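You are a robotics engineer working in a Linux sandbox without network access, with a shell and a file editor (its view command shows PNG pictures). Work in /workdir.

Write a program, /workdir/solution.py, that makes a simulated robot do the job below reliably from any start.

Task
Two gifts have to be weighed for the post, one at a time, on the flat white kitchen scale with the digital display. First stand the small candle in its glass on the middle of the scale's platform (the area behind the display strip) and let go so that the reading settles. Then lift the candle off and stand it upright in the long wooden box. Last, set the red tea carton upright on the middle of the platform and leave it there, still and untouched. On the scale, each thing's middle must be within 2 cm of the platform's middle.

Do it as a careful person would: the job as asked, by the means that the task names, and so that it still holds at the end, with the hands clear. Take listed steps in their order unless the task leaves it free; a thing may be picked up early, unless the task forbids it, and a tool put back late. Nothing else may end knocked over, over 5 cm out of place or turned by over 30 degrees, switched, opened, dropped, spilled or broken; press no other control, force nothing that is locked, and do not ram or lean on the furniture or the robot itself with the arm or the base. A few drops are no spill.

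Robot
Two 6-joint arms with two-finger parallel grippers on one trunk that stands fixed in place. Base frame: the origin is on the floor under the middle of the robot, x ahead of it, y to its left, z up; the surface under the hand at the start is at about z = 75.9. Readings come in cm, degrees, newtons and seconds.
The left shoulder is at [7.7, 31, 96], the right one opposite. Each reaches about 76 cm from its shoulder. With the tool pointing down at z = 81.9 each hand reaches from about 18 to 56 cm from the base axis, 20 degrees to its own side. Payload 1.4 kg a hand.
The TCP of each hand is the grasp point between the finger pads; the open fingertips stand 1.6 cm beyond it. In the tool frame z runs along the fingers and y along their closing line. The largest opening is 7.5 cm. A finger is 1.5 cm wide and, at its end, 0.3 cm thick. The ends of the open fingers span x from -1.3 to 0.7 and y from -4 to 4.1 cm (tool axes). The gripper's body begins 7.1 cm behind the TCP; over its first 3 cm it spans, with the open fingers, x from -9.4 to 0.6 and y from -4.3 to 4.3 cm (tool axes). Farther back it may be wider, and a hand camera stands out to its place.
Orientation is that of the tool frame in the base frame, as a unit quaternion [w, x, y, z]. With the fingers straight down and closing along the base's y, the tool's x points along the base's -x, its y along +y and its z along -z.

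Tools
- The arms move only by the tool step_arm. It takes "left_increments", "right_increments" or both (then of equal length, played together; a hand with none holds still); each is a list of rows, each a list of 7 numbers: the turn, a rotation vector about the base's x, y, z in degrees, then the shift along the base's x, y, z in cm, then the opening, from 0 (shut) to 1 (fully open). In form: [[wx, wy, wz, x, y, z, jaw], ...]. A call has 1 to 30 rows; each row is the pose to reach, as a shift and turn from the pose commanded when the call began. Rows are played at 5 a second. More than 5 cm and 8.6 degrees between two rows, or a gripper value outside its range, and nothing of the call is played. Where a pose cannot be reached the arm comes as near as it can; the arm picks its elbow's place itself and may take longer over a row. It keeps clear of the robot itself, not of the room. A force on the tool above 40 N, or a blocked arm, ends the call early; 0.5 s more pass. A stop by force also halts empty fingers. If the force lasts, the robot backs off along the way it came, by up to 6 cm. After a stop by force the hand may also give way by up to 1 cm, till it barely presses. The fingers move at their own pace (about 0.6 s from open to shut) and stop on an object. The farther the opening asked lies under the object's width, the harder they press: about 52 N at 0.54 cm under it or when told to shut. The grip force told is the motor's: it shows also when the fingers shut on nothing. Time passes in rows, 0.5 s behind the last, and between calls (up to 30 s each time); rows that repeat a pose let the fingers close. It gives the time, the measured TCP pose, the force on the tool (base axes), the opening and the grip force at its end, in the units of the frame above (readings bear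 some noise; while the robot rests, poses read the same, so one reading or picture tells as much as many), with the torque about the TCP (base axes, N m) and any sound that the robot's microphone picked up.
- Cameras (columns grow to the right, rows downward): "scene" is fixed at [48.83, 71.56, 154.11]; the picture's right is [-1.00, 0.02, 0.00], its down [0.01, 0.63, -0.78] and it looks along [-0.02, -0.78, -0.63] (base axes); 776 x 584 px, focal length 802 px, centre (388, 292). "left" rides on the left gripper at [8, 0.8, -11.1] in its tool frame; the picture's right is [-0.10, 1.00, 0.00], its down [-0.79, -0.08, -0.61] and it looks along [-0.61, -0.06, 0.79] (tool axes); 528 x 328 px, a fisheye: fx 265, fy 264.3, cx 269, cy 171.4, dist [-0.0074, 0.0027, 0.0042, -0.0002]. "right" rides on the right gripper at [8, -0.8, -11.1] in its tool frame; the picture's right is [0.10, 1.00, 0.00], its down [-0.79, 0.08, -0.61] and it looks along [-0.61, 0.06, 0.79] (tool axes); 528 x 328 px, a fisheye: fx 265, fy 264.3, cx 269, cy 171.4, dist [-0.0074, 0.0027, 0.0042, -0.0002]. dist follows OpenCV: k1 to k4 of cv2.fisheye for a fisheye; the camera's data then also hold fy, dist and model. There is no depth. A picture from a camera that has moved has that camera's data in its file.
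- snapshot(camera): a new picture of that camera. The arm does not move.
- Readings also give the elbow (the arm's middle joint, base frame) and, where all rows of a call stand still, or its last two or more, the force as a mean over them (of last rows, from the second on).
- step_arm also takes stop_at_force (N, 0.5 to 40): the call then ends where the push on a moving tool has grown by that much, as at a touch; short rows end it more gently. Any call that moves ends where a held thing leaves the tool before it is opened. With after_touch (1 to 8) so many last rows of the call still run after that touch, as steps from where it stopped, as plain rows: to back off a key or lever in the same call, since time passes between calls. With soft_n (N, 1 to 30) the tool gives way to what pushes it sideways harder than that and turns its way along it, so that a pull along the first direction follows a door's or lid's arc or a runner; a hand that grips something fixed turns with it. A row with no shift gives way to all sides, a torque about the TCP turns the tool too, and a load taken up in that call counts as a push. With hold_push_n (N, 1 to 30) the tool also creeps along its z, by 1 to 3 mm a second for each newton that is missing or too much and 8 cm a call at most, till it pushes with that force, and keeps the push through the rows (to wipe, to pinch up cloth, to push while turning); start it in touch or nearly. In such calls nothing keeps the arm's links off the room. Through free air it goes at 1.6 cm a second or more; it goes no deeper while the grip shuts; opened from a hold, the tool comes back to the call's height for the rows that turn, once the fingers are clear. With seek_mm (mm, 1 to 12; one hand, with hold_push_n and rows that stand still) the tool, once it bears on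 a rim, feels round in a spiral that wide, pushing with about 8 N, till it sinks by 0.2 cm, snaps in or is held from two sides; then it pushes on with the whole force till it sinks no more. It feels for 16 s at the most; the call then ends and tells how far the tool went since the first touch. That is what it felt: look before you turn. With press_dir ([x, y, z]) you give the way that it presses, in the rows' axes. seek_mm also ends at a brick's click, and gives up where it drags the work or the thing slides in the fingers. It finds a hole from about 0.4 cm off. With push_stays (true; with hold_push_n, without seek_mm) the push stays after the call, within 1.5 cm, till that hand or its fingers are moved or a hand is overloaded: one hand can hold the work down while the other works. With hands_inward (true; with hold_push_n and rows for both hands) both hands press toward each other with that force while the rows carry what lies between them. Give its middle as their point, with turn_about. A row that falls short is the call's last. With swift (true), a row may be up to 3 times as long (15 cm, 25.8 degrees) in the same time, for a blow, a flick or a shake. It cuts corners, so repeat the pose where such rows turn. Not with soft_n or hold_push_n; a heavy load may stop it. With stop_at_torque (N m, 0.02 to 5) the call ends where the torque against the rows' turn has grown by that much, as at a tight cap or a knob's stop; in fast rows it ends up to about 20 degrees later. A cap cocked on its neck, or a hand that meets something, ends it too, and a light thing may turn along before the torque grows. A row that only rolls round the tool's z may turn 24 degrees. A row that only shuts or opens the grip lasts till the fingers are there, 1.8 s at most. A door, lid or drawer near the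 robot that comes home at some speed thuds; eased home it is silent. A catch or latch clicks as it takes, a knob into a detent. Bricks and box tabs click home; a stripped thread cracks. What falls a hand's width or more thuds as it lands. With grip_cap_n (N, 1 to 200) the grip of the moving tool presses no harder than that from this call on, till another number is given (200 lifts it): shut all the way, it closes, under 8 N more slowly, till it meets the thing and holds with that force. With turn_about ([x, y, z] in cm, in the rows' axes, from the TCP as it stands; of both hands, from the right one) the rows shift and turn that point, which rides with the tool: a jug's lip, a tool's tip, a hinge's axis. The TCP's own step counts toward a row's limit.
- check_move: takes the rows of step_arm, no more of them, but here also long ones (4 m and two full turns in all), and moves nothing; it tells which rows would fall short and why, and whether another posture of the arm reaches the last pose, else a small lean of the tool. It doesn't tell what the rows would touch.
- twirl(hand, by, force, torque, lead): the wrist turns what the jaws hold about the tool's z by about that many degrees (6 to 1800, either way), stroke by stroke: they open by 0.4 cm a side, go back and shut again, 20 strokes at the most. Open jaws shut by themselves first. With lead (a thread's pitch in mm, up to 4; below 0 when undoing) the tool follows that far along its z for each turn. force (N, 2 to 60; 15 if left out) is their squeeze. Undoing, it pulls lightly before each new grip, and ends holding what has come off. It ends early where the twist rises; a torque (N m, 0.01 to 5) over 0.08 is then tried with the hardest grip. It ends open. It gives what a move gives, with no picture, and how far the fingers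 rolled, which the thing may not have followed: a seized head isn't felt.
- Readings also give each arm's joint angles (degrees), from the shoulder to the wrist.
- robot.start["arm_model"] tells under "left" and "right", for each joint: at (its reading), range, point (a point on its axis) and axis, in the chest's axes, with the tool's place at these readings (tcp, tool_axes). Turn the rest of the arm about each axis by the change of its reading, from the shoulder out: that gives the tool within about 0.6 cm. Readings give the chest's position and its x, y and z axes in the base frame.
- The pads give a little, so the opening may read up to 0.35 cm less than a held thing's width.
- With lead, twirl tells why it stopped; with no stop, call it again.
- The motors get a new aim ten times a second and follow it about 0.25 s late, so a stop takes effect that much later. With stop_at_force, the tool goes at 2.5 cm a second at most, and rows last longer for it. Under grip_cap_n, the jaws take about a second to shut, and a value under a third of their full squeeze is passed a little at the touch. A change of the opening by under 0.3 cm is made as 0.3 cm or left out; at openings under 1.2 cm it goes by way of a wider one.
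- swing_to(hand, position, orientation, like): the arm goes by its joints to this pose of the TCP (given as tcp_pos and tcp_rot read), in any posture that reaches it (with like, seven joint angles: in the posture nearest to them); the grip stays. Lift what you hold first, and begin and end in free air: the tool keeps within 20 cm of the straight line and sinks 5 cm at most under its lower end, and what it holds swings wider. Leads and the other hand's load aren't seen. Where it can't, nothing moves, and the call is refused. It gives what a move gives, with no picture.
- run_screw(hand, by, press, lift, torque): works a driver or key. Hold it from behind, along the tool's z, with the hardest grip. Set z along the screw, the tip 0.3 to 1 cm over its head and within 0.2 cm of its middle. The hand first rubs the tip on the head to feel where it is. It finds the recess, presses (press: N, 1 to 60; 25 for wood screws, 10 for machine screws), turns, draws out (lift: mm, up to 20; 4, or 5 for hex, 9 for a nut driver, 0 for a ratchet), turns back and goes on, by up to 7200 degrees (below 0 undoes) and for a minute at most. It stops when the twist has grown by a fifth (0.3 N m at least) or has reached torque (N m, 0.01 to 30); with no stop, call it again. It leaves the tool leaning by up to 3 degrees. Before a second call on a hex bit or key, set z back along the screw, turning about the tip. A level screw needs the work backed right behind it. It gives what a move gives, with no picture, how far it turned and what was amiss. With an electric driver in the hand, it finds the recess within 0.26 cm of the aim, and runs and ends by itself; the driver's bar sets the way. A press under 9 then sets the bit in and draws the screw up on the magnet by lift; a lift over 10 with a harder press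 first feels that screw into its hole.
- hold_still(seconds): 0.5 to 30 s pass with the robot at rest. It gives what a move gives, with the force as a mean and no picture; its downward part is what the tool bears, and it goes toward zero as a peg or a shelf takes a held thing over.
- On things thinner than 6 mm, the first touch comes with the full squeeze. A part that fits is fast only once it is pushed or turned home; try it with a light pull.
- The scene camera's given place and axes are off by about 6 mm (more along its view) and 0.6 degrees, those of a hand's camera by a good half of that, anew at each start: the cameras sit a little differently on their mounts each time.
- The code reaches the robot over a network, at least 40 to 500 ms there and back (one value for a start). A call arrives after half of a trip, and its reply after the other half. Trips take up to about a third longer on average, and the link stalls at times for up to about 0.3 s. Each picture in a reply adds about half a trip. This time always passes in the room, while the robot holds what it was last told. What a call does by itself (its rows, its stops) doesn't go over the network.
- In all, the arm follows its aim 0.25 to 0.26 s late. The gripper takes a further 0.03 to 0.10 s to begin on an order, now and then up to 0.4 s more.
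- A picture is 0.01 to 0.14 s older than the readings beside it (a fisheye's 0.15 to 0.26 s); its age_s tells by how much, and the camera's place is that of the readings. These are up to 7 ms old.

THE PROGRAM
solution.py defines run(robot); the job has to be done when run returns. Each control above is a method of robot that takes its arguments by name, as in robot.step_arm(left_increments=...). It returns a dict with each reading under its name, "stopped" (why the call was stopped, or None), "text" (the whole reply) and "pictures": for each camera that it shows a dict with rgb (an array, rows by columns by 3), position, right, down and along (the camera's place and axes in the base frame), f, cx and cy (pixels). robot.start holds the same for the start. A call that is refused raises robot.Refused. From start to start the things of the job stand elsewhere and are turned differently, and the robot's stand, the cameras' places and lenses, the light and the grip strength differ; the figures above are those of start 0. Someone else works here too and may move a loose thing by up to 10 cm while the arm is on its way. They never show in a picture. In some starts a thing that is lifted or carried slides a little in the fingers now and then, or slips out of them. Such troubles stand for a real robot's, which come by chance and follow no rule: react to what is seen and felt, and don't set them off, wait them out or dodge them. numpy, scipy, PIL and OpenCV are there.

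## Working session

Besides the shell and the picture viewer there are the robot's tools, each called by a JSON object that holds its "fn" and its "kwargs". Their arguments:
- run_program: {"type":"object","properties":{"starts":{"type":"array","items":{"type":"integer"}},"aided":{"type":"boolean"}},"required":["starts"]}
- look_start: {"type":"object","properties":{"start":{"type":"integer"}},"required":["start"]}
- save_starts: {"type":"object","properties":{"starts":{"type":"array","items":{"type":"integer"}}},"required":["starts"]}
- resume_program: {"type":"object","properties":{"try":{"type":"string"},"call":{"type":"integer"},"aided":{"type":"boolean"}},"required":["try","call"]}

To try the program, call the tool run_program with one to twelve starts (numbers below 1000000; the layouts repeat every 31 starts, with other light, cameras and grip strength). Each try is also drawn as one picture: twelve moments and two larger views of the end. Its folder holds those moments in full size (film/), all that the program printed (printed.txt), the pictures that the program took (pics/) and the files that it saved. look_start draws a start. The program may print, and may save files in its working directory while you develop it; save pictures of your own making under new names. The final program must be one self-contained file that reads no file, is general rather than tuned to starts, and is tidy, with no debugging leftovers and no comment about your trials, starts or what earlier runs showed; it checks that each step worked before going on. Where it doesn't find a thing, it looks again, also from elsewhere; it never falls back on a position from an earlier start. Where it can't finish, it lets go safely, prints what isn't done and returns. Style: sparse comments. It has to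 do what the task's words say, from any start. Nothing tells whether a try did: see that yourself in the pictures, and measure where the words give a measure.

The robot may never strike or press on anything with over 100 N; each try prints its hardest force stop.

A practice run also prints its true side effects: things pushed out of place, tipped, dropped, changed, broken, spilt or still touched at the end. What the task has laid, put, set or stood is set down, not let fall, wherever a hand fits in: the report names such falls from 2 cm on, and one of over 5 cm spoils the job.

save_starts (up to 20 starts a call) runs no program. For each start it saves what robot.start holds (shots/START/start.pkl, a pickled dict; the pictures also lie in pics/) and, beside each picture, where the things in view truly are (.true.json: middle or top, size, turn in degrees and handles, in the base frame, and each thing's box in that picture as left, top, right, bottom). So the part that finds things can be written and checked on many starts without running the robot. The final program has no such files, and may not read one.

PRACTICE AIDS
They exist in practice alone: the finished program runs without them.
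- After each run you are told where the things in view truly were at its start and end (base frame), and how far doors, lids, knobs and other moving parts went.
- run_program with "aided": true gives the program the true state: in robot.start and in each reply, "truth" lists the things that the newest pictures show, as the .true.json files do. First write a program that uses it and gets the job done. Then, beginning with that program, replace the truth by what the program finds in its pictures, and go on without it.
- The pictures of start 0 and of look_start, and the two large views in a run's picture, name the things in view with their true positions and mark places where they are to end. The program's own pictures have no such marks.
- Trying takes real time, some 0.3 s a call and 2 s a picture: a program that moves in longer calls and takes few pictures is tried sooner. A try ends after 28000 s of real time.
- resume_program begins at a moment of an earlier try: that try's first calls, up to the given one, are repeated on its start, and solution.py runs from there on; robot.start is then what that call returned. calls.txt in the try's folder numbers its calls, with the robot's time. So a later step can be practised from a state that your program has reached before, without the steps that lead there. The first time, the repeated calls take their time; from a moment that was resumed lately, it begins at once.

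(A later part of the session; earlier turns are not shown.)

```bash
cd /workdir; ls; wc -l src/*.py; cat /tmp/base.txt | tail -50; ps aux | grep allsurveys | head
```

```text
__pycache__
dev
mont.py
pics
runs
shots
solution.py
src
start0
  156 src/a_geometry.py
  202 src/b_shapes.py
  100 src/c_camera.py
  121 src/d_kin.py
  444 src/e_world.py
  127 src/f_arm.py
  295 src/g_plan.py
  319 src/h_job.py
 1764 total
014_start17 scal:0.0(2.41) box:0.5(1.20) cart:0.2(1.50) tray:0.3(1.14) lamp:0.4(1.31) shak:0.4(1.81) seco:0.3(1.66) napk:0.5(0.61) cand:0.3(1.58) cpu 41
015_start19 scal:0.0(1.94) box:0.0(1.44) cart:0.1(1.53) tray:0.1(0.96) lamp:0.2(0.85) shak:0.0(1.21) seco:0.1(0.88) napk:0.2(0.74) cand:0.1(1.27) cpu 41
014_start22 scal:0.0(1.55) box:0.2(1.36) cart:0.1(1.79) tray:0.3(0.81) lamp:0.4(0.58) shak:0.2(1.68) seco:0.2(1.12) napk:0.4(0.67) cand:0.3(1.22) cpu 40
010_start23 scal:0.0(1.35) box:0.5(0.99) cart:0.2(1.43) tray:0.2(0.88) lamp:0.2(0.79) shak:0.1(1.21) seco:0.2(0.99) napk:0.3(0.90) cand:0.2(1.03) cpu 46
016_start24 scal:0.0(2.46) box:0.3(1.23) cart:0.1(1.53) tray:0.0(1.07) lamp:0.1(0.87) shak:0.1(1.88) seco:0.2(1.67) napk:0.6(0.34) cand:0.0(1.08) cpu 39
015_start25 scal:0.0(2.29) box:0.1(1.38) cart:0.3(1.42) tray:0.5(1.18) lamp:0.5(0.85) shak:0.3(1.91) seco:0.2(1.65) napk:1.2(0.35) cand:0.3(1.00) cpu 39
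014_start26 scal:0.0(2.35) box:0.3(1.50) cart:0.2(1.55) tray:0.1(0.74) lamp:0.3(0.93) shak:0.3(0.55) seco:0.2(0.36) napk:0.6(0.99) cand:0.1(1.23) cpu 41
010_start27 scal:0.0(2.37) box:0.2(1.45) cart:0.2(1.53) tray:0.3(1.14) lamp:0.3(0.91) shak:0.1(1.70) seco:0.3(1.28) napk:0.2(0.54) cand:0.2(1.20) cpu 39
014_start28 scal:0.0(1.63) box:0.3(0.87) cart:0.2(1.23) tray:0.2(0.69) lamp:MISSING(0.14) shak:0.1(1.33) seco:0.2(0.65) napk:0.4(0.60) cand:0.2(0.98) cpu 43
010_start29 scal:0.0(2.35) box:0.3(1.31) cart:0.1(1.36) tray:0.1(0.99) lamp:0.1(0.91) shak:0.1(1.81) seco:0.1(1.59) napk:0.4(0.37) cand:0.0(1.02) cpu 40
016_start30 scal:0.0(1.71) box:0.2(1.42) cart:0.2(1.46) tray:0.2(0.65) lamp:0.3(0.58) shak:0.1(1.23) seco:0.2(0.66) napk:0.3(0.74) cand:0.2(1.29) cpu 40
011_start7 scal:0.0(1.62) box:0.5(1.13) cart:0.2(1.76) tray:0.4(0.94) lamp:0.5(0.81) shak:0.4(1.86) seco:0.5(1.37) napk:0.4(0.89) cand:0.4(1.28) cpu 43
035_start1 scal:0.0(2.42) box:0.2(1.51) cart:0.1(1.52) tray:0.3(1.15) lamp:0.3(0.78) shak:0.2(1.25) seco:0.2(1.06) napk:0.8(0.64) cand:0.2(1.24) cpu 39
011_start11 scal:0.0(1.74) box:0.3(1.67) cart:0.2(1.57) tray:0.0(0.88) lamp:0.2(0.68) shak:0.1(1.19) seco:0.1(0.98) napk:0.1(0.93) cand:0.1(1.46) cpu 40
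011_start15 scal:0.0(1.58) box:0.2(1.52) cart:0.1(1.57) tray:0.1(0.86) lamp:0.1(0.74) shak:0.1(1.37) seco:0.2(0.66) napk:0.2(0.88) cand:0.1(1.24) cpu 41
033_start3 scal:0.0(2.15) box:0.3(1.63) cart:0.0(1.75) tray:0.1(0.87) lamp:0.1(0.78) shak:0.1(1.16) seco:0.1(0.89) napk:0.1(0.91) cand:0.0(1.37) cpu 42
027_start5 scal:0.0(2.31) box:0.2(1.34) cart:0.1(1.33) tray:0.1(1.13) lamp:0.0(0.85) shak:0.0(1.40) seco:0.1(1.13) napk:0.8(0.50) cand:0.1(1.35) cpu 40
011_start59 scal:0.0(1.78) box:0.2(0.83) cart:0.3(1.38) tray:0.4(0.53) lamp:0.8(0.41) shak:0.3(1.40) seco:0.4(0.41) napk:0.2(0.55) cand:0.3(0.77) cpu 42
033_start0 scal:0.0(2.00) box:0.2(1.63) cart:0.1(1.45) tray:0.4(0.75) lamp:0.4(0.57) shak:0.3(1.27) seco:0.2(1.08) napk:0.3(0.83) cand:0.2(1.36) cpu 41
027_start10 scal:0.0(2.51) box:0.3(1.34) cart:0.0(1.52) tray:0.0(1.11) lamp:0.2(0.96) shak:0.1(1.46) seco:0.1(1.36) napk:0.5(0.50) cand:0.1(1.25) cpu 40
013_start12 scal:0.0(2.20) box:0.1(1.39) cart:0.1(1.41) tray:0.1(1.11) lamp:0.1(1.00) shak:0.1(1.86) seco:0.1(1.56) napk:0.1(0.66) cand:0.0(1.30) cpu 40
016_start13 scal:0.0(1.61) box:0.1(1.58) cart:0.1(1.53) tray:0.2(0.67) lamp:0.2(0.74) shak:0.2(1.22) seco:0.2(0.74) napk:0.3(0.91) cand:0.1(1.22) cpu 41
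013_start14 scal:0.0(2.47) box:0.2(1.40) cart:0.2(1.46) tray:0.4(1.20) lamp:1.1(0.97) shak:0.4(1.93) seco:0.3(1.89) napk:1.4(0.39) cand:0.3(1.31) cpu 39
027_start2 scal:0.0(1.76) box:0.1(1.74) cart:0.1(1.48) tray:0.2(0.79) lamp:0.4(0.53) shak:0.2(1.23) seco:0.2(0.82) napk:0.7(0.84) cand:0.2(1.40) cpu 41
013_start20 scal:0.0(1.83) box:0.1(1.30) cart:0.1(1.70) tray:0.1(0.93) lamp:0.2(0.74) shak:0.1(1.03) seco:0.2(0.79) napk:0.4(0.83) cand:0.1(1.28) cpu 42
033_start4 scal:0.0(1.91) box:0.2(1.60) cart:0.1(1.47) tray:0.2(0.71) lamp:0.1(0.91) shak:0.2(0.81) seco:0.1(0.78) napk:0.2(0.95) cand:0.2(0.96) cpu 41
013_start6 scal:0.0(1.69) box:0.2(1.66) cart:0.2(1.55) tray:0.1(0.69) lamp:0.3(0.57) shak:0.1(1.19) seco:0.2(0.65) napk:0.1(0.87) cand:0.0(1.31) cpu 40
027_start9 scal:0.0(2.46) box:0.3(1.24) cart:0.0(1.52) tray:0.1(1.11) lamp:0.1(0.86) shak:0.2(1.27) seco:0.0(1.22) napk:0.2(0.52) cand:0.0(1.26) cpu 40
015_start16 scal:0.0(2.34) box:0.4(1.48) cart:0.0(1.54) tray:0.0(1.42) lamp:0.1(1.00) shak:0.0(2.10) seco:0.1(2.00) napk:0.3(0.61) cand:0.0(1.44) cpu 42
017_start100 scal:0.0(1.69) box:0.5(1.45) cart:0.2(1.86) tray:0.4(0.70) lamp:0.5(0.69) shak:0.3(1.74) seco:0.5(1.03) napk:1.4(0.85) cand:0.3(1.20) cpu 40
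018_start101 scal:0.0(2.02) box:0.2(1.45) cart:0.1(1.55) tray:0.1(0.81) lamp:0.2(0.66) shak:0.0(0.89) seco:0.2(0.63) napk:0.3(0.77) cand:0.1(1.03) cpu 42
017_start102 scal:0.0(2.37) box:0.4(1.34) cart:0.1(1.54) tray:0.1(1.18) lamp:0.1(0.95) shak:0.2(1.90) seco:0.2(1.80) napk:0.4(0.49) cand:0.1(1.37) cpu 43
017_start103 scal:0.0(2.41) box:0.4(1.26) cart:0.1(1.55) tray:0.1(0.99) lamp:0.1(0.99) shak:0.1(2.05) seco:0.2(1.91) napk:0.8(0.33) cand:0.1(1.18) cpu 39
017_start104 scal:0.0(1.63) box:0.1(1.57) cart:0.0(1.37) tray:0.1(0.77) lamp:0.2(0.77) shak:0.0(0.84) seco:0.2(0.41) napk:0.4(0.90) cand:0.0(1.30) cpu 41
026_start105 scal:0.0(2.12) box:0.0(1.26) cart:0.1(1.45) tray:0.1(1.23) lamp:0.2(0.94) shak:0.2(1.67) seco:0.1(1.41) napk:0.7(0.43) cand:0.1(1.15) cpu 39
017_start106 scal:0.0(1.47) box:0.2(1.35) cart:0.1(1.43) tray:0.3(0.89) lamp:0.3(0.75) shak:0.2(1.26) seco:0.2(0.69) napk:0.6(0.84) cand:0.1(1.21) cpu 41
017_start107 scal:0.0(2.26) box:0.1(1.39) cart:0.1(1.26) tray:0.2(1.05) lamp:0.3(0.80) shak:0.2(1.20) seco:0.3(1.16) napk:0.3(0.44) cand:0.2(0.98) cpu 39
017_start108 scal:0.0(1.61) box:0.2(1.41) cart:0.1(1.58) tray:0.3(0.90) lamp:0.4(0.67) shak:0.2(1.35) seco:0.3(0.82) napk:0.8(0.84) cand:0.2(1.30) cpu 43
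017_start109 scal:0.0(2.42) box:0.3(1.43) cart:0.1(1.65) tray:0.1(1.27) lamp:0.2(1.03) shak:0.0(2.17) seco:0.1(2.08) napk:0.4(0.47) cand:0.0(1.41) cpu 39
017_start110 scal:0.0(2.23) box:0.5(1.25) cart:0.3(1.39) tray:0.3(1.07) lamp:0.5(1.07) shak:0.4(1.47) seco:0.3(1.28) napk:0.7(0.53) cand:0.3(1.28) cpu 40
017_start111 scal:0.0(2.39) box:0.2(1.36) cart:0.3(1.34) tray:0.4(0.95) lamp:0.4(0.86) shak:0.3(1.80) seco:0.3(1.75) napk:0.5(0.32) cand:0.3(1.09) cpu 37
018_start112 scal:0.0(1.83) box:0.0(1.53) cart:0.1(1.57) tray:0.1(0.67) lamp:0.1(0.62) shak:0.0(1.20) seco:0.1(0.78) napk:0.5(0.81) cand:0.1(1.20) cpu 39
agent    14673  0.0  0.0   4320  2620 ?        S    15:01   0:00 grep allsurveys
```

```bash
cd /workdir; cat src/e_world.py
```

```text
# ---------------------------------------------------------------- where everything is

SCENE_SPREAD = (0.5, 0.5, 0.5, 0.6, 0.6, 0.6)
MOUNT_SPREAD = (0.35, 0.35, 0.35, 0.35, 0.35, 0.35)
OFFSET_SPREAD = np.array([0.7, 2.2, 2.2, 2.2, 2.2, 2.2])
PLAY_SPREAD = np.array([0.1, 0.15, 0.2, 0.3, 0.3, 0.3])
STANDING_SPREAD = np.array([0.01, 0.01, 4, 0.8, 0.8, 0.03])
NUDGE_SPREAD = np.array([0, 0, 1, 0.2, 0.2, 0])
LEANING_SPREAD = np.array([10, 10, 0, 0, 0, 0.7])
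HELD_SPREAD = np.array([1, 5, 1, 0.4, 0.05, 0.4])
SLID_SPREAD = np.array([1, 8, 1, 1.2, 0.05, 1.2])
DRIFT_PER_MISFIT = np.array([0, 0, 10, 0.8, 0.8, 0])
LINK_CORNERS = 4.5 * np.array(list(itertools.product((-1, 1), repeat=3)))
MOVED_AT_MOST = 13
TABLE_AREA = (np.array([55.0, 0.0]), 55)
CHANCE = 0.25
LANDMARKS = ("scale", "box", "carton", "tray")
TABLE_SET = ("lamp", "napkins", "shaker", "second shaker")


def nudged(pose, change):
    return Pose(pose.pos + change[3:], turn(change[:3]) @ pose.rot)


class Belief:
    """Jointly Gaussian errors, six to a name."""

    def __init__(self, names):
        self.slots = {name: np.arange(6 * i, 6 * i + 6) for i, name in enumerate(names)}
        self.mean = np.zeros(6 * len(names))
        self.cov = np.zeros((len(self.mean),) * 2)

    def loosen(self, name, spread, keep=1.0):
        i = self.slots[name]
        self.mean[i] *= keep
        self.cov[i] *= keep
        self.cov[:, i] *= keep
        self.cov[i, i] += np.square(spread)

    def reset(self, name, spread):
        self.loosen(name, spread, keep=0)

    def twists(self, pose_at, x, names):
        """How a pose turns and how its point at the origin shifts with each error."""
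        here = pose_at(x)
        twists = np.zeros((6, len(x)))
        for i in np.concatenate([self.slots[name] for name in names]):
            there = pose_at(x + 1e-3 * (np.arange(len(x)) == i))
            spin = (there.rot @ here.rot.T)[[2, 0, 1], [1, 2, 0]]
            twists[:, i] = 1e3 * np.r_[spin, there.pos - here.pos - np.cross(spin, here.pos)]
        return twists


@dataclass
class Trace:
    """A thing's outline as one picture should show it."""
    name: str
    rows: np.ndarray
    share: float
    twists: np.ndarray


class World:
    """The things' poses and the errors of cameras and joints, all estimated from pictures."""

    def __init__(self, arms):
        self.arms = arms
        self.things = {}
        self.holder = {}
        self.chairs = []
        self.posture = {side: arm.q for side, arm in arms.items()}
        self.belief = Belief(["scene", *KINDS, *(name + " misfit" for name in (*KINDS, "fingers")),
                              *(side + part for side in arms for part in (" offsets", " play", " mount"))])
        self.forget_calibration()

    def forget_calibration(self):
        self.mount_known = set()
        self.belief.reset("scene", SCENE_SPREAD)
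        for side in self.arms:
            self.belief.reset(side + " offsets", OFFSET_SPREAD)
            self.belief.reset(side + " play", PLAY_SPREAD)
            self.belief.reset(side + " mount", MOUNT_SPREAD)

    def error(self, name, x=None):
        return (self.belief.mean if x is None else x)[self.belief.slots[name]]

    def play_kept(self, side, q):
        return np.exp(-length(q - self.posture[side]) / 60)

    def joint_error(self, side, q, x=None):
        return self.error(side + " offsets", x) + self.play_kept(side, q) * self.error(side + " play", x)

    def tool(self, side, q=None, x=None):
        """Where the tool truly is at these joint readings."""
        q = self.arms[side].q if q is None else q
        return self.arms[side].chain.forward(q + self.joint_error(side, q, x))

    def readings_for(self, side, pose):
        """Joint readings at which the tool truly has this pose; beyond reach, those of the straight arm."""
        chain = self.arms[side].chain
        q = chain.inverse(pose)
        return q - self.joint_error(side, q - self.error(side + " offsets")) if chain.slack(q) > 0.15 else q

    def grip(self, name, x=None):
        """A thing's pose in the frame of what carries it."""
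        return nudged(self.things[name], self.error(name, x))

    def pose(self, name, x=None):
        return self.tool(self.holder[name], x=x) @ self.grip(name, x) if name in self.holder else self.grip(name, x)

    def camera(self, view, x=None):
        if view.name == "scene":
            return nudged(view.given, self.error("scene", x))
        return self.tool(view.name, view.q, x) @ nudged(view.mount, self.error(view.name + " mount", x))

    def stand(self, name, pose, spread=STANDING_SPREAD):
        self.holder.pop(name, None)
        self.things[name] = upright(*pose.pos[:2], self.ground(name, pose.pos[:2]), bearing(pose.rot[:, 0]))
        self.belief.reset(name, spread)
        around = self.things[name].place(1.25 * KINDS[name].blocks[0].surface())
        if name in GIFTS and np.ptp(self.ground(name, around[:, :2])):
            self.belief.loosen(name, LEANING_SPREAD)  # it may stand across an edge

    def attach(self, name, side, spread=HELD_SPREAD):
        self.things[name] = self.tool(side).inverse() @ self.pose(name)
        self.holder[name] = side
        self.belief.reset(name, spread)

    def ground(self, name, xy):
        """Height of what the named thing would stand on there."""
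        height = np.full(np.shape(xy)[:-1], TABLE)
        for support, (half_x, half_y), power, top in SUPPORTS:
            if support in self.things and name not in ("tray", "scale", "box"):
                pose = self.pose(support)
                local = np.abs((xy - pose.pos[:2]) @ pose.rot[:2, :2]) / (half_x, half_y)
                height = np.where(np.sum(local ** power, -1) < 1, TABLE + top, height)
        return height

    def tints(self, name, rows, feet):
        """The outline's colour steps for a thing at these places: in the box, wax is lighter than the wood."""
        if name == "candle" and "box" in self.things:
            inside = BOX_HULL.distance(self.pose("box").local(feet)) < 0
            return np.where(inside[..., None, None], LIGHTER, rows[:, 9:])
        return rows[:, 9:]

    def solids(self, without=()):
        return [(pose, block) for name in self.things if name not in without
                for pose in [self.pose(name)] for block in KINDS[name].blocks]

    # ------------------------------------------------------------ fitting outlines

    def view(self, camera, picture):
        """A fresh picture with the robot masked out."""
        view = View(camera, picture)
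        if camera != "scene":
            arm = self.arms[camera]
            view.q, view.opening = arm.q, arm.opening
            view.mount = arm.chain.forward(arm.q).inverse() @ view.given
        view.pose = self.camera(view)
        for side, arm in self.arms.items():
            tool, _, joints = arm.chain.frames(arm.q + self.joint_error(side, arm.q))
            for corners in hand_solids(arm.opening)[:-3 if side == camera else None]:
                view.cover(view.free, tool.place(corners), margin=5)
            if side != camera:
                for a, b in zip(joints, joints[1:5]):
                    view.cover(view.free, np.vstack([a + LINK_CORNERS, b + LINK_CORNERS]))
        return view

    def turn_to(self, view):
        """Let the joints' play change with the way that the arm has come for this picture."""
        if view.name != "scene":
            keep = self.play_kept(view.name, view.q)
            self.belief.loosen(view.name + " play", PLAY_SPREAD * np.sqrt(1 - keep ** 2), keep)
            self.posture[view.name] = view.q

    def unhidden(self, view, name, points):
        """Which points have a free line of sight to the camera."""
        free = sample(view.free, view.project(points)) > 0
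        for pose, block in self.solids(without=[name]):
            if block.high > 2:
                free &= ~block.crossed(pose.local(points), pose.local(view.pose.pos))
        return free

    def outlined(self, view, name, x):
        pose = self.tool(view.name, view.q, x) if name == "fingers" else self.pose(name, x)
        return nudged(pose, self.error(name + " misfit", x))

    def trace(self, view, name, x):
        view = view.posed(self.camera(view, x))
        pose = self.outlined(view, name, x)
        causes = ["scene"] if view.name == "scene" else [view.name + part for part in (" offsets", " play", " mount")]
        twists = -self.belief.twists(lambda y: self.camera(view, y), x, causes)
        carrier = view.name if name == "fingers" else self.holder.get(name)
        causes = [name + " misfit"] + [name] * (name != "fingers")
        causes += [carrier + " offsets", carrier + " play"] if carrier else []
        twists += self.belief.twists(lambda y: self.outlined(view, name, y), x, causes)
        if name == "fingers":
            return Trace(name, finger_outline(view.opening), 1.0, twists)
        rows = KINDS[name].outline(pose.local(view.pose.pos))
        points = pose.place(rows[:, :3])
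        if name == "candle" and "box" in self.things:
            box, beyond = self.pose("box"), points + 40 * unit(points - view.pose.pos)
            rows[BOX_HULL.crossed(box.local(beyond), box.local(view.pose.pos)), 9:] = ANY  # wax against wood
        rows[:, 9:] = self.tints(name, rows, pose.pos)
        shown = self.unhidden(view, name, points)
        return Trace(name, rows[shown], shown.sum() / max(len(rows), 1), twists)

    def projected(self, view, trace, x):
        """Pixels and normals of a trace, and the pixels' slopes against the errors."""
        view = view.posed(self.camera(view, x))
        rows = placed_rows(self.outlined(view, trace.name, x), trace.rows)
        slopes = view.slopes(rows[:, :3])
        slopes = np.concatenate([np.cross(rows[:, None, :3], slopes), slopes], -1) @ trace.twists
        return (*view.edges(rows), slopes)

    def traces(self, view, names, x):
        return [trace for name in names for trace in [self.trace(view, name, x)] if len(trace.rows) >= 6]

    def rough_fit(self, view, traces):
        """Grid search along the ways in which the outlines are least certain, three at a time."""
        x = self.belief.mean.copy()
        values, vectors = np.linalg.eigh(self.belief.cov)
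        root = vectors * np.sqrt(np.maximum(values, 0))
        tint = np.vstack([trace.rows[:, 9:] for trace in traces])
        modes = None
        for first, span in ((0, 2.8), (3, 2.8), (0, 0.7), (6, 2.8)):
            uv, normal, slopes = map(np.concatenate, zip(*(self.projected(view, t, x) for t in traces)))
            if modes is None:
                effects = slopes.reshape(-1, len(x)) @ root
                modes = root @ np.linalg.eigh(effects.T @ effects)[1][:, ::-1]
            ways = modes[:, first:first + 3]
            shifts = slopes @ ways
            reach = span * np.percentile(length(shifts.transpose(0, 2, 1)), 90, axis=0)
            if reach.max() < 4:
                continue
            blur = max(2.0, reach.max() / 14)
            steps = np.array(list(itertools.product(*(np.linspace(-span, span, 2 * n + 1) if n else [0]
                                                      for n in (reach / blur / 1.6).round().astype(int)))))
            contrast = view.contrast(uv + np.einsum("nij,kj->kni", shifts, steps), normal, tint, blur)
            x += ways @ steps[np.argmax(sureness(contrast).sum(1) - 0.4 * np.sum(steps ** 2, 1))]
        return x

    def fine_fit(self, view, traces, x):
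        """Pull the outlines onto the edges nearby; gives the errors and their covariance."""
        mean, cov = self.belief.mean, self.belief.cov
        for reach in (8, 6, 5, 4, 3, 2.5, 2):
            info, pull = np.zeros_like(cov), np.zeros_like(mean)
            for trace in traces:
                uv, normal, slopes = self.projected(view, trace, x)
                slopes = np.einsum("ni,nij->nj", normal, slopes)
                offsets = np.linspace(-reach, reach, 33)
                contrast = view.contrast(uv + offsets[:, None, None] * normal, normal, trace.rows[:, 9:], reach / 4)
                best = np.argmax(sureness(contrast) * np.exp(-0.5 * (offsets[:, None] / reach) ** 2), 0)
                for _ in range(4):
                    near = np.clip(best + np.c_[[-1, 0, 1]], 0, 32)
                    best = np.take_along_axis(near, np.take_along_axis(contrast, near, 0).argmax(0)[None], 0)[0]
                weight = sureness(contrast[best, np.arange(len(best))]) ** 2 * (np.abs(best - 16) < 16)
                weight /= 1.5 * (1 + (3 * offsets[best] / reach) ** 2)
                info += slopes.T @ (slopes * weight[:, None])
                pull += slopes.T @ (weight * offsets[best])
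            after = np.linalg.solve(np.eye(len(x)) + cov @ info, cov)
            x = mean + after @ (pull + info @ (x - mean))
        return x, (after + after.T) / 2

    def match(self, view, trace, x):
        """How well the picture bears out a trace, from 0 to 1."""
        uv, normal, _ = self.projected(view, trace, x)
        nearby = uv + np.linspace(-1.5, 1.5, 5)[:, None, None] * normal
        return float(sureness(view.contrast(nearby, normal, trace.rows[:, 9:], 1.4)).max(0).mean())

    def attempt(self, view, names, rough=True):
        """Fit the named things; gives the errors, their covariance and the things that the picture bears out."""
        self.turn_to(view)
        for name in names:
            self.belief.reset(name + " misfit", np.repeat([4, 1], 3) * KINDS.get(name, FINGERS).misfit)
        while True:
            x, cov = self.belief.mean.copy(), self.belief.cov
            traces = self.traces(view, names, x)
            if traces and rough:
                x = self.rough_fit(view, traces)
                traces = self.traces(view, names, x)
            if traces:
                x, cov = self.fine_fit(view, traces, x)
            view.matches = {t.name: (self.match(view, t, x), t.share) for t in traces} #DEV
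            names = [t.name for t in traces if self.match(view, t, x) >= KINDS.get(t.name, FINGERS).least_fit]
            if len(names) == len(traces):
                view.pose = self.camera(view, x)
                return x, cov, {t.name: t.share for t in traces}

    def fit(self, view, names=None, rough=True):
        """Learn from a picture; gives the share in view of each thing that it bears out."""
        if names is None and view.name not in ("scene", *self.mount_known) and self.fit(view, ["fingers"]):
            self.mount_known.add(view.name)
        self.belief.mean, self.belief.cov, seen = self.attempt(view, names or list(self.things), rough)
        return seen

    # ------------------------------------------------------------ searching

    def scan(self, views, name, spots, yaws, blur_cm, hiding=False):
        """Evidence for upright poses at spots that lie close together: (evidence, x, y, yaw) each."""
        feet = np.c_[spots, self.ground(name, spots)]
        middle = feet.mean(0)
        scores = []
        for yaw in yaws:
            pose, evidence = upright(*middle, yaw), np.zeros(len(spots))
            for view in views:
                rows = KINDS[name].outline(pose.local(view.pose.pos))
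                rows = placed_rows(pose, rows[::1 + len(rows) // 70])
                uv = view.project(rows[:, :3] + (feet - middle)[:, None])
                free = sample(view.free, uv) > 0
                if hiding:
                    free &= self.unhidden(view, name, rows[:, :3])
                blur = blur_cm * view.pixels_per_cm(middle)
                sure = sureness(view.contrast(uv, view.edges(rows)[1], self.tints(name, rows, feet), blur))
                expected = CHANCE * (1 - sample(view.colour("glare"), uv))  # no edge shows in overexposed parts
                evidence += np.sum((sure - expected) * free, 1) / max(len(rows), 1)
            scores.append(np.c_[evidence, spots, np.full(len(spots), yaw)])
        return np.vstack(scores)

    def polish(self, views, name, row, spacing):
        """The best pose near a scan's row."""
        yaws = row[3] + 7 * spacing * np.arange(-2, 3) if KINDS[name].period else [0]
        finer = self.scan(views, name, row[1:3] + square_grid(3, 1) * spacing, yaws, 0.8 * spacing, hiding=True)
        return finer[np.argmax(finer[:, 0])]

    def neighbours(self, name):
        """The standing things that this one cannot share a place with."""
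        return [other for other in self.things if other not in (name, *self.holder) and not may_overlap(name, other)]

    def likely_spots(self, views, name, spots):
        """The spots that are in view, have the thing's colour and are not taken by another thing."""
        kind = KINDS[name]
        marks = np.c_[spots, self.ground(name, spots)] + kind.colour_at
        patch = marks[:, None] + np.vstack([np.eye(3), -np.eye(3)]) * kind.colour_spread
        likely = np.zeros(len(spots), bool)
        for view in views:
            mask = view.colour(kind.colour) if kind.colour else view.free
            likely |= sample(mask, view.project(patch)).mean(1) > 0.3
        for other in self.neighbours(name):
            likely &= keeps_off(other, self.pose(other), name, marks)
        return spots[likely]

    def search(self, views, name, centre, reach):
        """The best pose of a thing within reach of a point, as a scan's row."""
        kind = KINDS[name]
        step = 1.5 if kind.period else 0.8
        spots = square_grid(reach, step)
        spots = self.likely_spots(views, name, centre + spots[length(spots) <= reach])
        found = [np.zeros(4)]
        if len(spots):
            tiles = np.unique(spots // 12, axis=0, return_inverse=True)[1].ravel()
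            yaws = np.arange(0, kind.period or 1, 10)
            scores = np.vstack([self.scan(views, name, spots[tiles == t], yaws, step / 2) for t in np.unique(tiles)])
            while len(scores) and len(found) <= 8:
                best = scores[np.argmax(scores[:, 0])]
                scores = scores[(length(scores[:, 1:3] - best[1:3]) > 2 * step)
                                | (np.abs(wrap(scores[:, 3] - best[3], kind.period or 360)) > 25)]
                pose = upright(*best[1:3], TABLE, best[3])
                if all(keeps_off(name, pose, other, self.pose(other).pos) for other in self.neighbours(name)):
                    found.append(self.polish(views, name, self.polish(views, name, best, 0.4 * step), 0.15 * step))
        self.found = sorted(found, key=lambda row: -row[0]) #DEV
        return max(found, key=lambda row: row[0])

    def find(self, views, name, spread=STANDING_SPREAD):
        """Search the whole table for a thing; the table set is looked for on its tray."""
        centre, reach = TABLE_AREA
        if name in TABLE_SET and "tray" in self.things:
            centre, reach = self.pose("tray").pos[:2], TRAY_AXES[0]
        evidence, x, y, yaw = self.search(views, name, centre, reach)
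        note(f"find {name} in {[v.name for v in views]}", *self.found[:3]) #DEV
        if evidence >= KINDS[name].least_evidence:
            self.stand(name, upright(x, y, 0, yaw), spread)
        return evidence >= KINDS[name].least_evidence

    def find_chairs(self, views):
        """Blocks round the chairs' red backs: round the space that looks red in every picture of it."""
        ticks = np.arange(-54, 55, 1.5)
        spots = TABLE_AREA[0] + np.stack(np.meshgrid(ticks, ticks), -1)
        masks = [cv2.morphologyEx(view.colour("red"), cv2.MORPH_CLOSE, np.ones((15, 15))) for view in views]
        if "carton" in self.things:
            for view, mask in zip(views, masks):
                view.cover(mask, self.pose("carton").place(KINDS["carton"].blocks[0].surface()), margin=8)
        tops = np.zeros(spots.shape[:2])
        for z in TABLE + np.arange(2, 16):
            points = np.dstack([spots, tops * 0 + z])
            shown = np.array([sample(view.free, view.project(points)) > 0 for view in views])
            red = np.array([sample(mask, view.project(points)) > 0.5 for view, mask in zip(views, masks)])
            tops[np.all(red | ~shown, 0) & (shown.sum(0) >= 3)] = z
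        count, labels = cv2.connectedComponents((tops > 0).astype(np.uint8))
        self.chairs = []
        for part in (labels == k for k in range(1, count)):
            middle, size, yaw = cv2.minAreaRect(spots[part].astype(np.float32))
            if max(size) > 12:
                block = Block(*np.divide(size, 2), min(size) / 2, 0, np.percentile(tops[part], 80) + 1)
                self.chairs.append((upright(*middle, 0, yaw), block))

    def survey(self, views):
        """Find everything afresh: large things first, to calibrate the cameras, then all in all pictures."""
        self.things.clear()
        for view in views:
            self.fit(view)
            for name in LANDMARKS:
                if name not in self.things and self.find([view], name, STANDING_SPREAD * (1, 1, 2, 5, 5, 1)):
                    if name not in self.fit(view, [name], rough=False):
                        del self.things[name]
        for view in views:
            self.attempt(view, list(self.things))
        self.things.clear()
        for name in KINDS:
            self.find(views, name)
        self.forget_calibration()
        for view in views:
            self.fit(view)
        self.find_chairs(views)

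    def in_view(self, views, name):
        return max(self.trace(view, name, self.belief.mean).share for view in views) > 0.5

    def follow(self, views, name):
        """Take a new place for a thing if the pictures speak more for it than for the old one."""
        pose = self.pose(name)
        staying = self.polish(views, name, np.r_[0, pose.pos[:2], bearing(pose.rot[:, 0])], 0.15)
        best = self.search(views, name, pose.pos[:2], MOVED_AT_MOST)
        if best[0] > max(staying[0] + 0.08, KINDS[name].least_evidence):
            note(f"MOVED {name}", staying, best) #DEV
            self.stand(name, upright(*best[1:3], 0, best[3]))

    def update(self, views, watched):
        """Follow things that have been moved, then learn from the pictures; gives each one's share in view."""
        for name in self.things:
            self.belief.loosen(name, KINDS[name].misfit * DRIFT_PER_MISFIT)
        confirmed = {name for view in views for name in self.attempt(view, list(self.things))[2]}
        for name in list(self.things):
            leaning = name in confirmed and self.pose(name).rot[2, 2] < np.cos(np.radians(7))
            doubtful = name in watched and not leaning or name not in confirmed and self.in_view(views, name)
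            if doubtful and name not in self.holder:
                self.follow(views, name)
        seen = {}
        for view in views:
            for name, share in self.fit(view).items():
                seen[name] = max(share, seen.get(name, 0))
        return seen
```

```bash
cd /workdir; cat src/h_job.py
```

```text
# ---------------------------------------------------------------- the job

STEPS = (("candle", "scale"), ("candle", "box"), ("carton", "scale"))
NEEDED = ("scale", "box", "carton", "candle") #DEV
PARK_AZIMUTH = 55
SETBACKS_ALLOWED, DEAD_ENDS_ALLOWED = 14, 3
BRISK, GENTLE, SLOW = 3.5, 1.2, 0.8
ON_MIDDLE = 1.2
SETTLING_S = 4


class Job:
    def __init__(self, robot):
        self.robot = robot
        self.arms = {side: Arm(robot, side) for side in SIDES}
        self.world = World(self.arms)
        self.left_to_do = list(STEPS)
        self.side = "left"
        self.views = []
        self.taken_from = self.taken_width = None
        self.retakes = 0

    # ------------------------------------------------------------ moving the arm at work

    @property
    def arm(self):
        return self.arms[self.side]

    def tool(self):
        return self.world.tool(self.side)

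    def planner(self):
        return Planner(self.world, self.side)

    def go(self, path, speed, **options):
        if not self.arm.chain.can_follow(path[-1:]):
            raise Setback("the place is out of reach")
        self.arm.follow(paced(self.arm.chain, self.arm.q, path, speed), **options)

    def travel(self, goal):
        if np.abs(goal - self.arm.q).max() > 2:
            self.go(self.planner().travel(goal), BRISK)

    def face(self, point, pitch, aside=0):
        azimuth = bearing(point[:2] - self.arm.chain.base[:2]) + aside * SIDES[self.side]
        self.travel(self.planner().tucked(azimuth, pitch))

    def park(self, sides=SIDES):
        for self.side in sides:
            self.travel(self.planner().tucked(PARK_AZIMUTH * SIDES[self.side]))

    def reach(self, pose, within=None, **options):
        """Go straight to a pose; within gives the errors allowed along the tool's axes."""
        self.go(self.planner().straight(self.tool(), pose), SLOW, **options)
        for _ in range(3 if within else 0):
            off = pose.pos - self.tool().pos
            if np.all(np.abs(off @ pose.rot) < within):
                break
            self.arm.correct(off)

    # ------------------------------------------------------------ looking

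    def picture(self, camera):
        if camera in self.arms:
            return self.world.view(camera, self.arms[camera].picture())
        return self.world.view(camera, self.robot.snapshot(camera=camera)["pictures"][camera])

    def look(self, watched=(), scene=False):
        self.views = [self.picture(camera) for camera in [self.side] + ["scene"] * scene]
        seen = self.world.update(self.views, watched)
        report(self, self.views) #DEV
        return seen

    def survey(self, needed):
        """Find all things and calibrate both arms, looking from further places while something is missing."""
        self.park()
        views = [self.picture("scene")]
        for aside in (0, 30, -30):
            for self.side in SIDES:
                for pitch in (10, 38):
                    self.face(TABLE_AREA[0], pitch, aside)
                    views.append(self.picture(self.side))
                self.park([self.side])
            self.world.survey(views)
            report(self, views) #DEV
            if len(self.world.things) == len(KINDS):
                return
        for name in needed:
            if name not in self.world.things:
                raise NoWay(f"the {name} cannot be found")

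    def locate(self, name, goal):
        """See where a thing stands now that the hand is off it, from farther back if need be."""
        for pitch in (None, 10, 38):
            if pitch:
                self.face(self.world.pose(name).pos, pitch)
            self.world.belief.loosen(name, NUDGE_SPREAD)
            if name in self.look((name, goal), scene=True):
                return
        self.survey((name, goal))

    def spots(self, goal):
        """Where a thing may be stood, each place with its cost."""
        pose = self.world.pose(goal)
        if goal == "scale":
            return [(pose.place(PLATFORM_MIDDLE), 0)]
        return [(pose.place([x, 0, BOX_FLOOR]), (x / 7) ** 2) for x in (0, -3, 3, -6, 6)]

    def is_at(self, name, goal):
        place = self.world.pose(goal).local(self.world.pose(name).pos)[:2]
        if goal == "scale":
            return length(place - PLATFORM_MIDDLE[:2]) < ON_MIDDLE
        return bool(np.all(np.abs(place) < np.subtract(BOX_INSIDE, CANDLE_RADIUS - 1)))

    # ------------------------------------------------------------ picking up

    def close_in(self, name, grasp):
        """Bring the open fingers round a thing, measuring it afresh at each step."""
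        world = self.world
        planned = {other: world.pose(other) for other in world.things}
        self.travel(world.readings_for(self.side, grasp.stop(name, planned[name]).backed(APPROACH)))
        was_in = False
        for step in range(12):
            world.belief.loosen(name, NUDGE_SPREAD)
            seen = step > 0 and name in self.look([name]) or name in self.look([name], scene=True)
            if not seen and (step == 0 or world.in_view(self.views, name)):
                raise Setback(f"the {name} is not where it was")
            if any(length(world.pose(other).pos - pose.pos) > 2 for other, pose in planned.items()):
                raise Setback("something has been moved")
            stop = grasp.stop(name, world.pose(name))
            off = self.tool().local(stop.pose.pos)
            note("off", off) #DEV
            short = (self.tool().pos - world.pose(name).pos) @ way_out(heading(stop.pose), 0)
            if np.all(np.abs(off) < (0.6, 0.4, 0.6)) and (name == "carton" or short < max(grasp.hold[1], 0.6) + 0.3):
                return stop
            askew, blocked = abs(off[1]) > 0.1 + 0.03 * step, was_in and length(off) > 1
            was_in = length(off) < 4 and not (askew or blocked)
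            if was_in:
                self.reach(stop.pose, in_touch=True)
            elif length(off) < 7.5:
                self.reach(stop.backed(3), within=(0.5, 0.1, 0.5))
            else:
                self.reach(stop.backed(6), within=(0.6, 0.3, 0.6))
        raise Setback(f"the fingers do not get round the {name}")

    def holds(self, name):
        narrowest, widest = GIFTS[name].widths
        return self.arm.squeeze > 2 and narrowest < self.arm.opening < widest

    def check_hold(self, name):
        if not self.holds(name) or abs(self.arm.opening - self.taken_width) > 0.35:
            raise Setback(f"the {name} does not sit in the fingers")

    def find_in_fingers(self, name):
        self.world.attach(name, self.side, SLID_SPREAD)
        return name in self.look(scene=True)

    def pick(self, name, grasp):
        self.park([side for side in SIDES if side != grasp.side])
        self.side = grasp.side
        stop = self.close_in(name, grasp)
        self.arm.shut(GIFTS[name].squeeze)
        self.taken_from, self.taken_width = self.world.pose(name).pos, self.arm.opening
        self.check_hold(name)
        self.world.attach(name, self.side)
        self.reach(self.tool().shifted(1.5 * UP + stop.away), load=GIFTS[name].weight)
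        self.check_hold(name)
        self.look(scene=True)

    # ------------------------------------------------------------ setting down

    def hover(self, name, spots):
        """Carry the held thing over the best of the spots; gives that spot and the tool's turn there."""
        planner, held = self.planner(), self.world.grip(name)
        stop = planner.placing(name, spots, held)
        if stop.cost == np.inf:
            raise NoWay(f"there is no room to set the {name} down")
        spot = stop.pose.place(held.pos)
        self.go(planner.carry(name, stop.pose.shifted(UP * planner.height_to_clear(spot))), GIFTS[name].speed)
        self.check_hold(name)
        return Pose(spot, stop.pose.rot)

    def bring(self, name, goal):
        """Carry the held thing over its place and measure both again from there."""
        world = self.world
        before = world.pose(goal)
        target = self.hover(name, self.spots(goal))
        world.belief.loosen(name, HELD_SPREAD)
        seen = self.look([goal], scene=True)
        if goal not in seen:
            raise NoWay(f"the {goal} is not where it was")
        if length(world.pose(goal).pos - before.pos) > 1.5:
            raise Setback(f"the {goal} has been moved")
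        if name not in seen and self.find_in_fingers(name):
            raise Setback(f"the {name} has shifted in the fingers")
        return Pose(world.pose(goal).place(before.local(target.pos)), target.rot)

    def below(self, name):
        """The spot right under the held thing, and the tool's present turn."""
        foot = self.world.pose(name).pos
        return Pose(np.r_[foot[:2], self.world.ground(name, foot[:2])], self.tool().rot)

    def set_down(self, name, target):
        """Lower the held thing till its support has the weight, then let go."""
        pose = target.shifted(-target.rot @ self.world.grip(name).pos)
        if self.tool().pos[2] > pose.pos[2] + 0.8:
            self.reach(pose.shifted(0.8 * UP), within=(0.4, 0.3, 0.4))
            self.check_hold(name)
        for depth in (0.5, 1.1, 1.7, 2.3):
            self.reach(pose.shifted(-depth * UP), load=0, in_touch=True)
            note("down", depth, self.tool().pos - pose.pos) #DEV
            if self.tool().pos[2] - pose.pos[2] > 0.3 - depth:
                break
        self.retakes = 0
        self.let_go(name)

    def let_go(self, name):
        if name in self.world.holder:
            self.world.stand(name, self.world.pose(name))
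        self.arm.open()
        planner = self.planner()
        if planner.clearance([self.tool()], planner.hand, without=["robot"])[0] < 3:
            self.go(planner.withdrawal(), GENTLE)

    # ------------------------------------------------------------ the steps

    def hangs(self, name, setback):
        """Whether a thing is borne by the fingers and not yet by what lies under it."""
        if name not in self.world.holder or not self.holds(name):
            return False
        height = self.world.pose(name).pos[2] - self.below(name).pos[2]
        if isinstance(setback, HeldUp) and name == "carton":
            return height > 7  # one of its ends has swung down
        return not isinstance(setback, Slip) or height > 4.5  # after a short fall the fingers only close on its top

    def recover(self, name, goal, setback):
        """Get back to a known state: the thing either stands free or hangs measured in the fingers."""
        if self.hangs(name, setback):
            self.taken_width = self.arm.opening
            self.find_in_fingers(name)
            if self.planner().can_stand(name, self.below(name).pos):
                self.set_down(name, self.below(name))
            elif isinstance(setback, NoWay):
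                self.set_down(name, self.hover(name, [(self.taken_from, 0)]))
            else:
                return
        else:
            if name in self.world.holder:
                self.retakes = 2  # it has slipped out: even where it fell into its place, it is stood anew
            self.let_go(name)
        if isinstance(setback, NoWay):
            self.survey((name, goal))
        elif name in self.world.things:
            self.locate(name, goal)

    def attempt(self, name, goal):
        world = self.world
        if name not in world.things or goal not in world.things:
            self.survey((name, goal))
        if name not in world.holder and (self.retakes > 0 or not self.is_at(name, goal)):
            self.retakes -= 1
            grasp = plan_move(world, name, self.spots(goal))
            if grasp is None:
                raise NoWay(f"no arm can take the {name} to the {goal}")
            self.pick(name, grasp)
        if name in world.holder:
            self.set_down(name, self.bring(name, goal))
            self.locate(name, goal)
        if goal == "scale" and self.is_at(name, goal):
            self.park()
            self.robot.hold_still(seconds=SETTLING_S)
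            self.look(scene=True)
        if not self.is_at(name, goal):
            raise Setback(f"the {name} does not stand where it should")

    def transfer(self, name, goal):
        """Move a thing onto the scale or into the box, starting over after each setback."""
        setbacks = []
        while len(setbacks) < SETBACKS_ALLOWED and sum(isinstance(s, NoWay) for s in setbacks) < DEAD_ENDS_ALLOWED:
            try:
                if setbacks:
                    self.recover(name, goal, setbacks[-1])
                return self.attempt(name, goal)
            except Setback as setback:
                print(f"Setback: {setback}")
                note(f"AGAIN {setback}") #DEV
                setbacks.append(setback)
        raise setbacks[-1]

    def do(self):
        for name, goal in STEPS:
            self.transfer(name, goal)
            self.left_to_do.pop(0)

    def finish(self):
        """Stand down whatever is still held, and take the hands away."""
        name = self.left_to_do[0][0] if self.left_to_do else None
        if name in self.world.holder and self.holds(name):
            self.taken_width = self.arm.opening
            with suppress(Setback):
                self.set_down(name, self.hover(name, [(self.taken_from, 0)]))
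        if name in self.world.holder and self.holds(name):
            with suppress(Setback):
                self.set_down(name, self.below(name))
        with suppress(Setback):
            self.let_go(name)
            self.park()


def run(robot):
    job = Job(robot)
    try:
        job.do()
    except (Setback, np.linalg.LinAlgError) as reason:
        print(f"Giving up: {reason}")
    finally:
        job.finish()
    for name, goal in job.left_to_do:
        print(f"Not done: the {name} {'on the scale' if goal == 'scale' else 'in the box'}")
```

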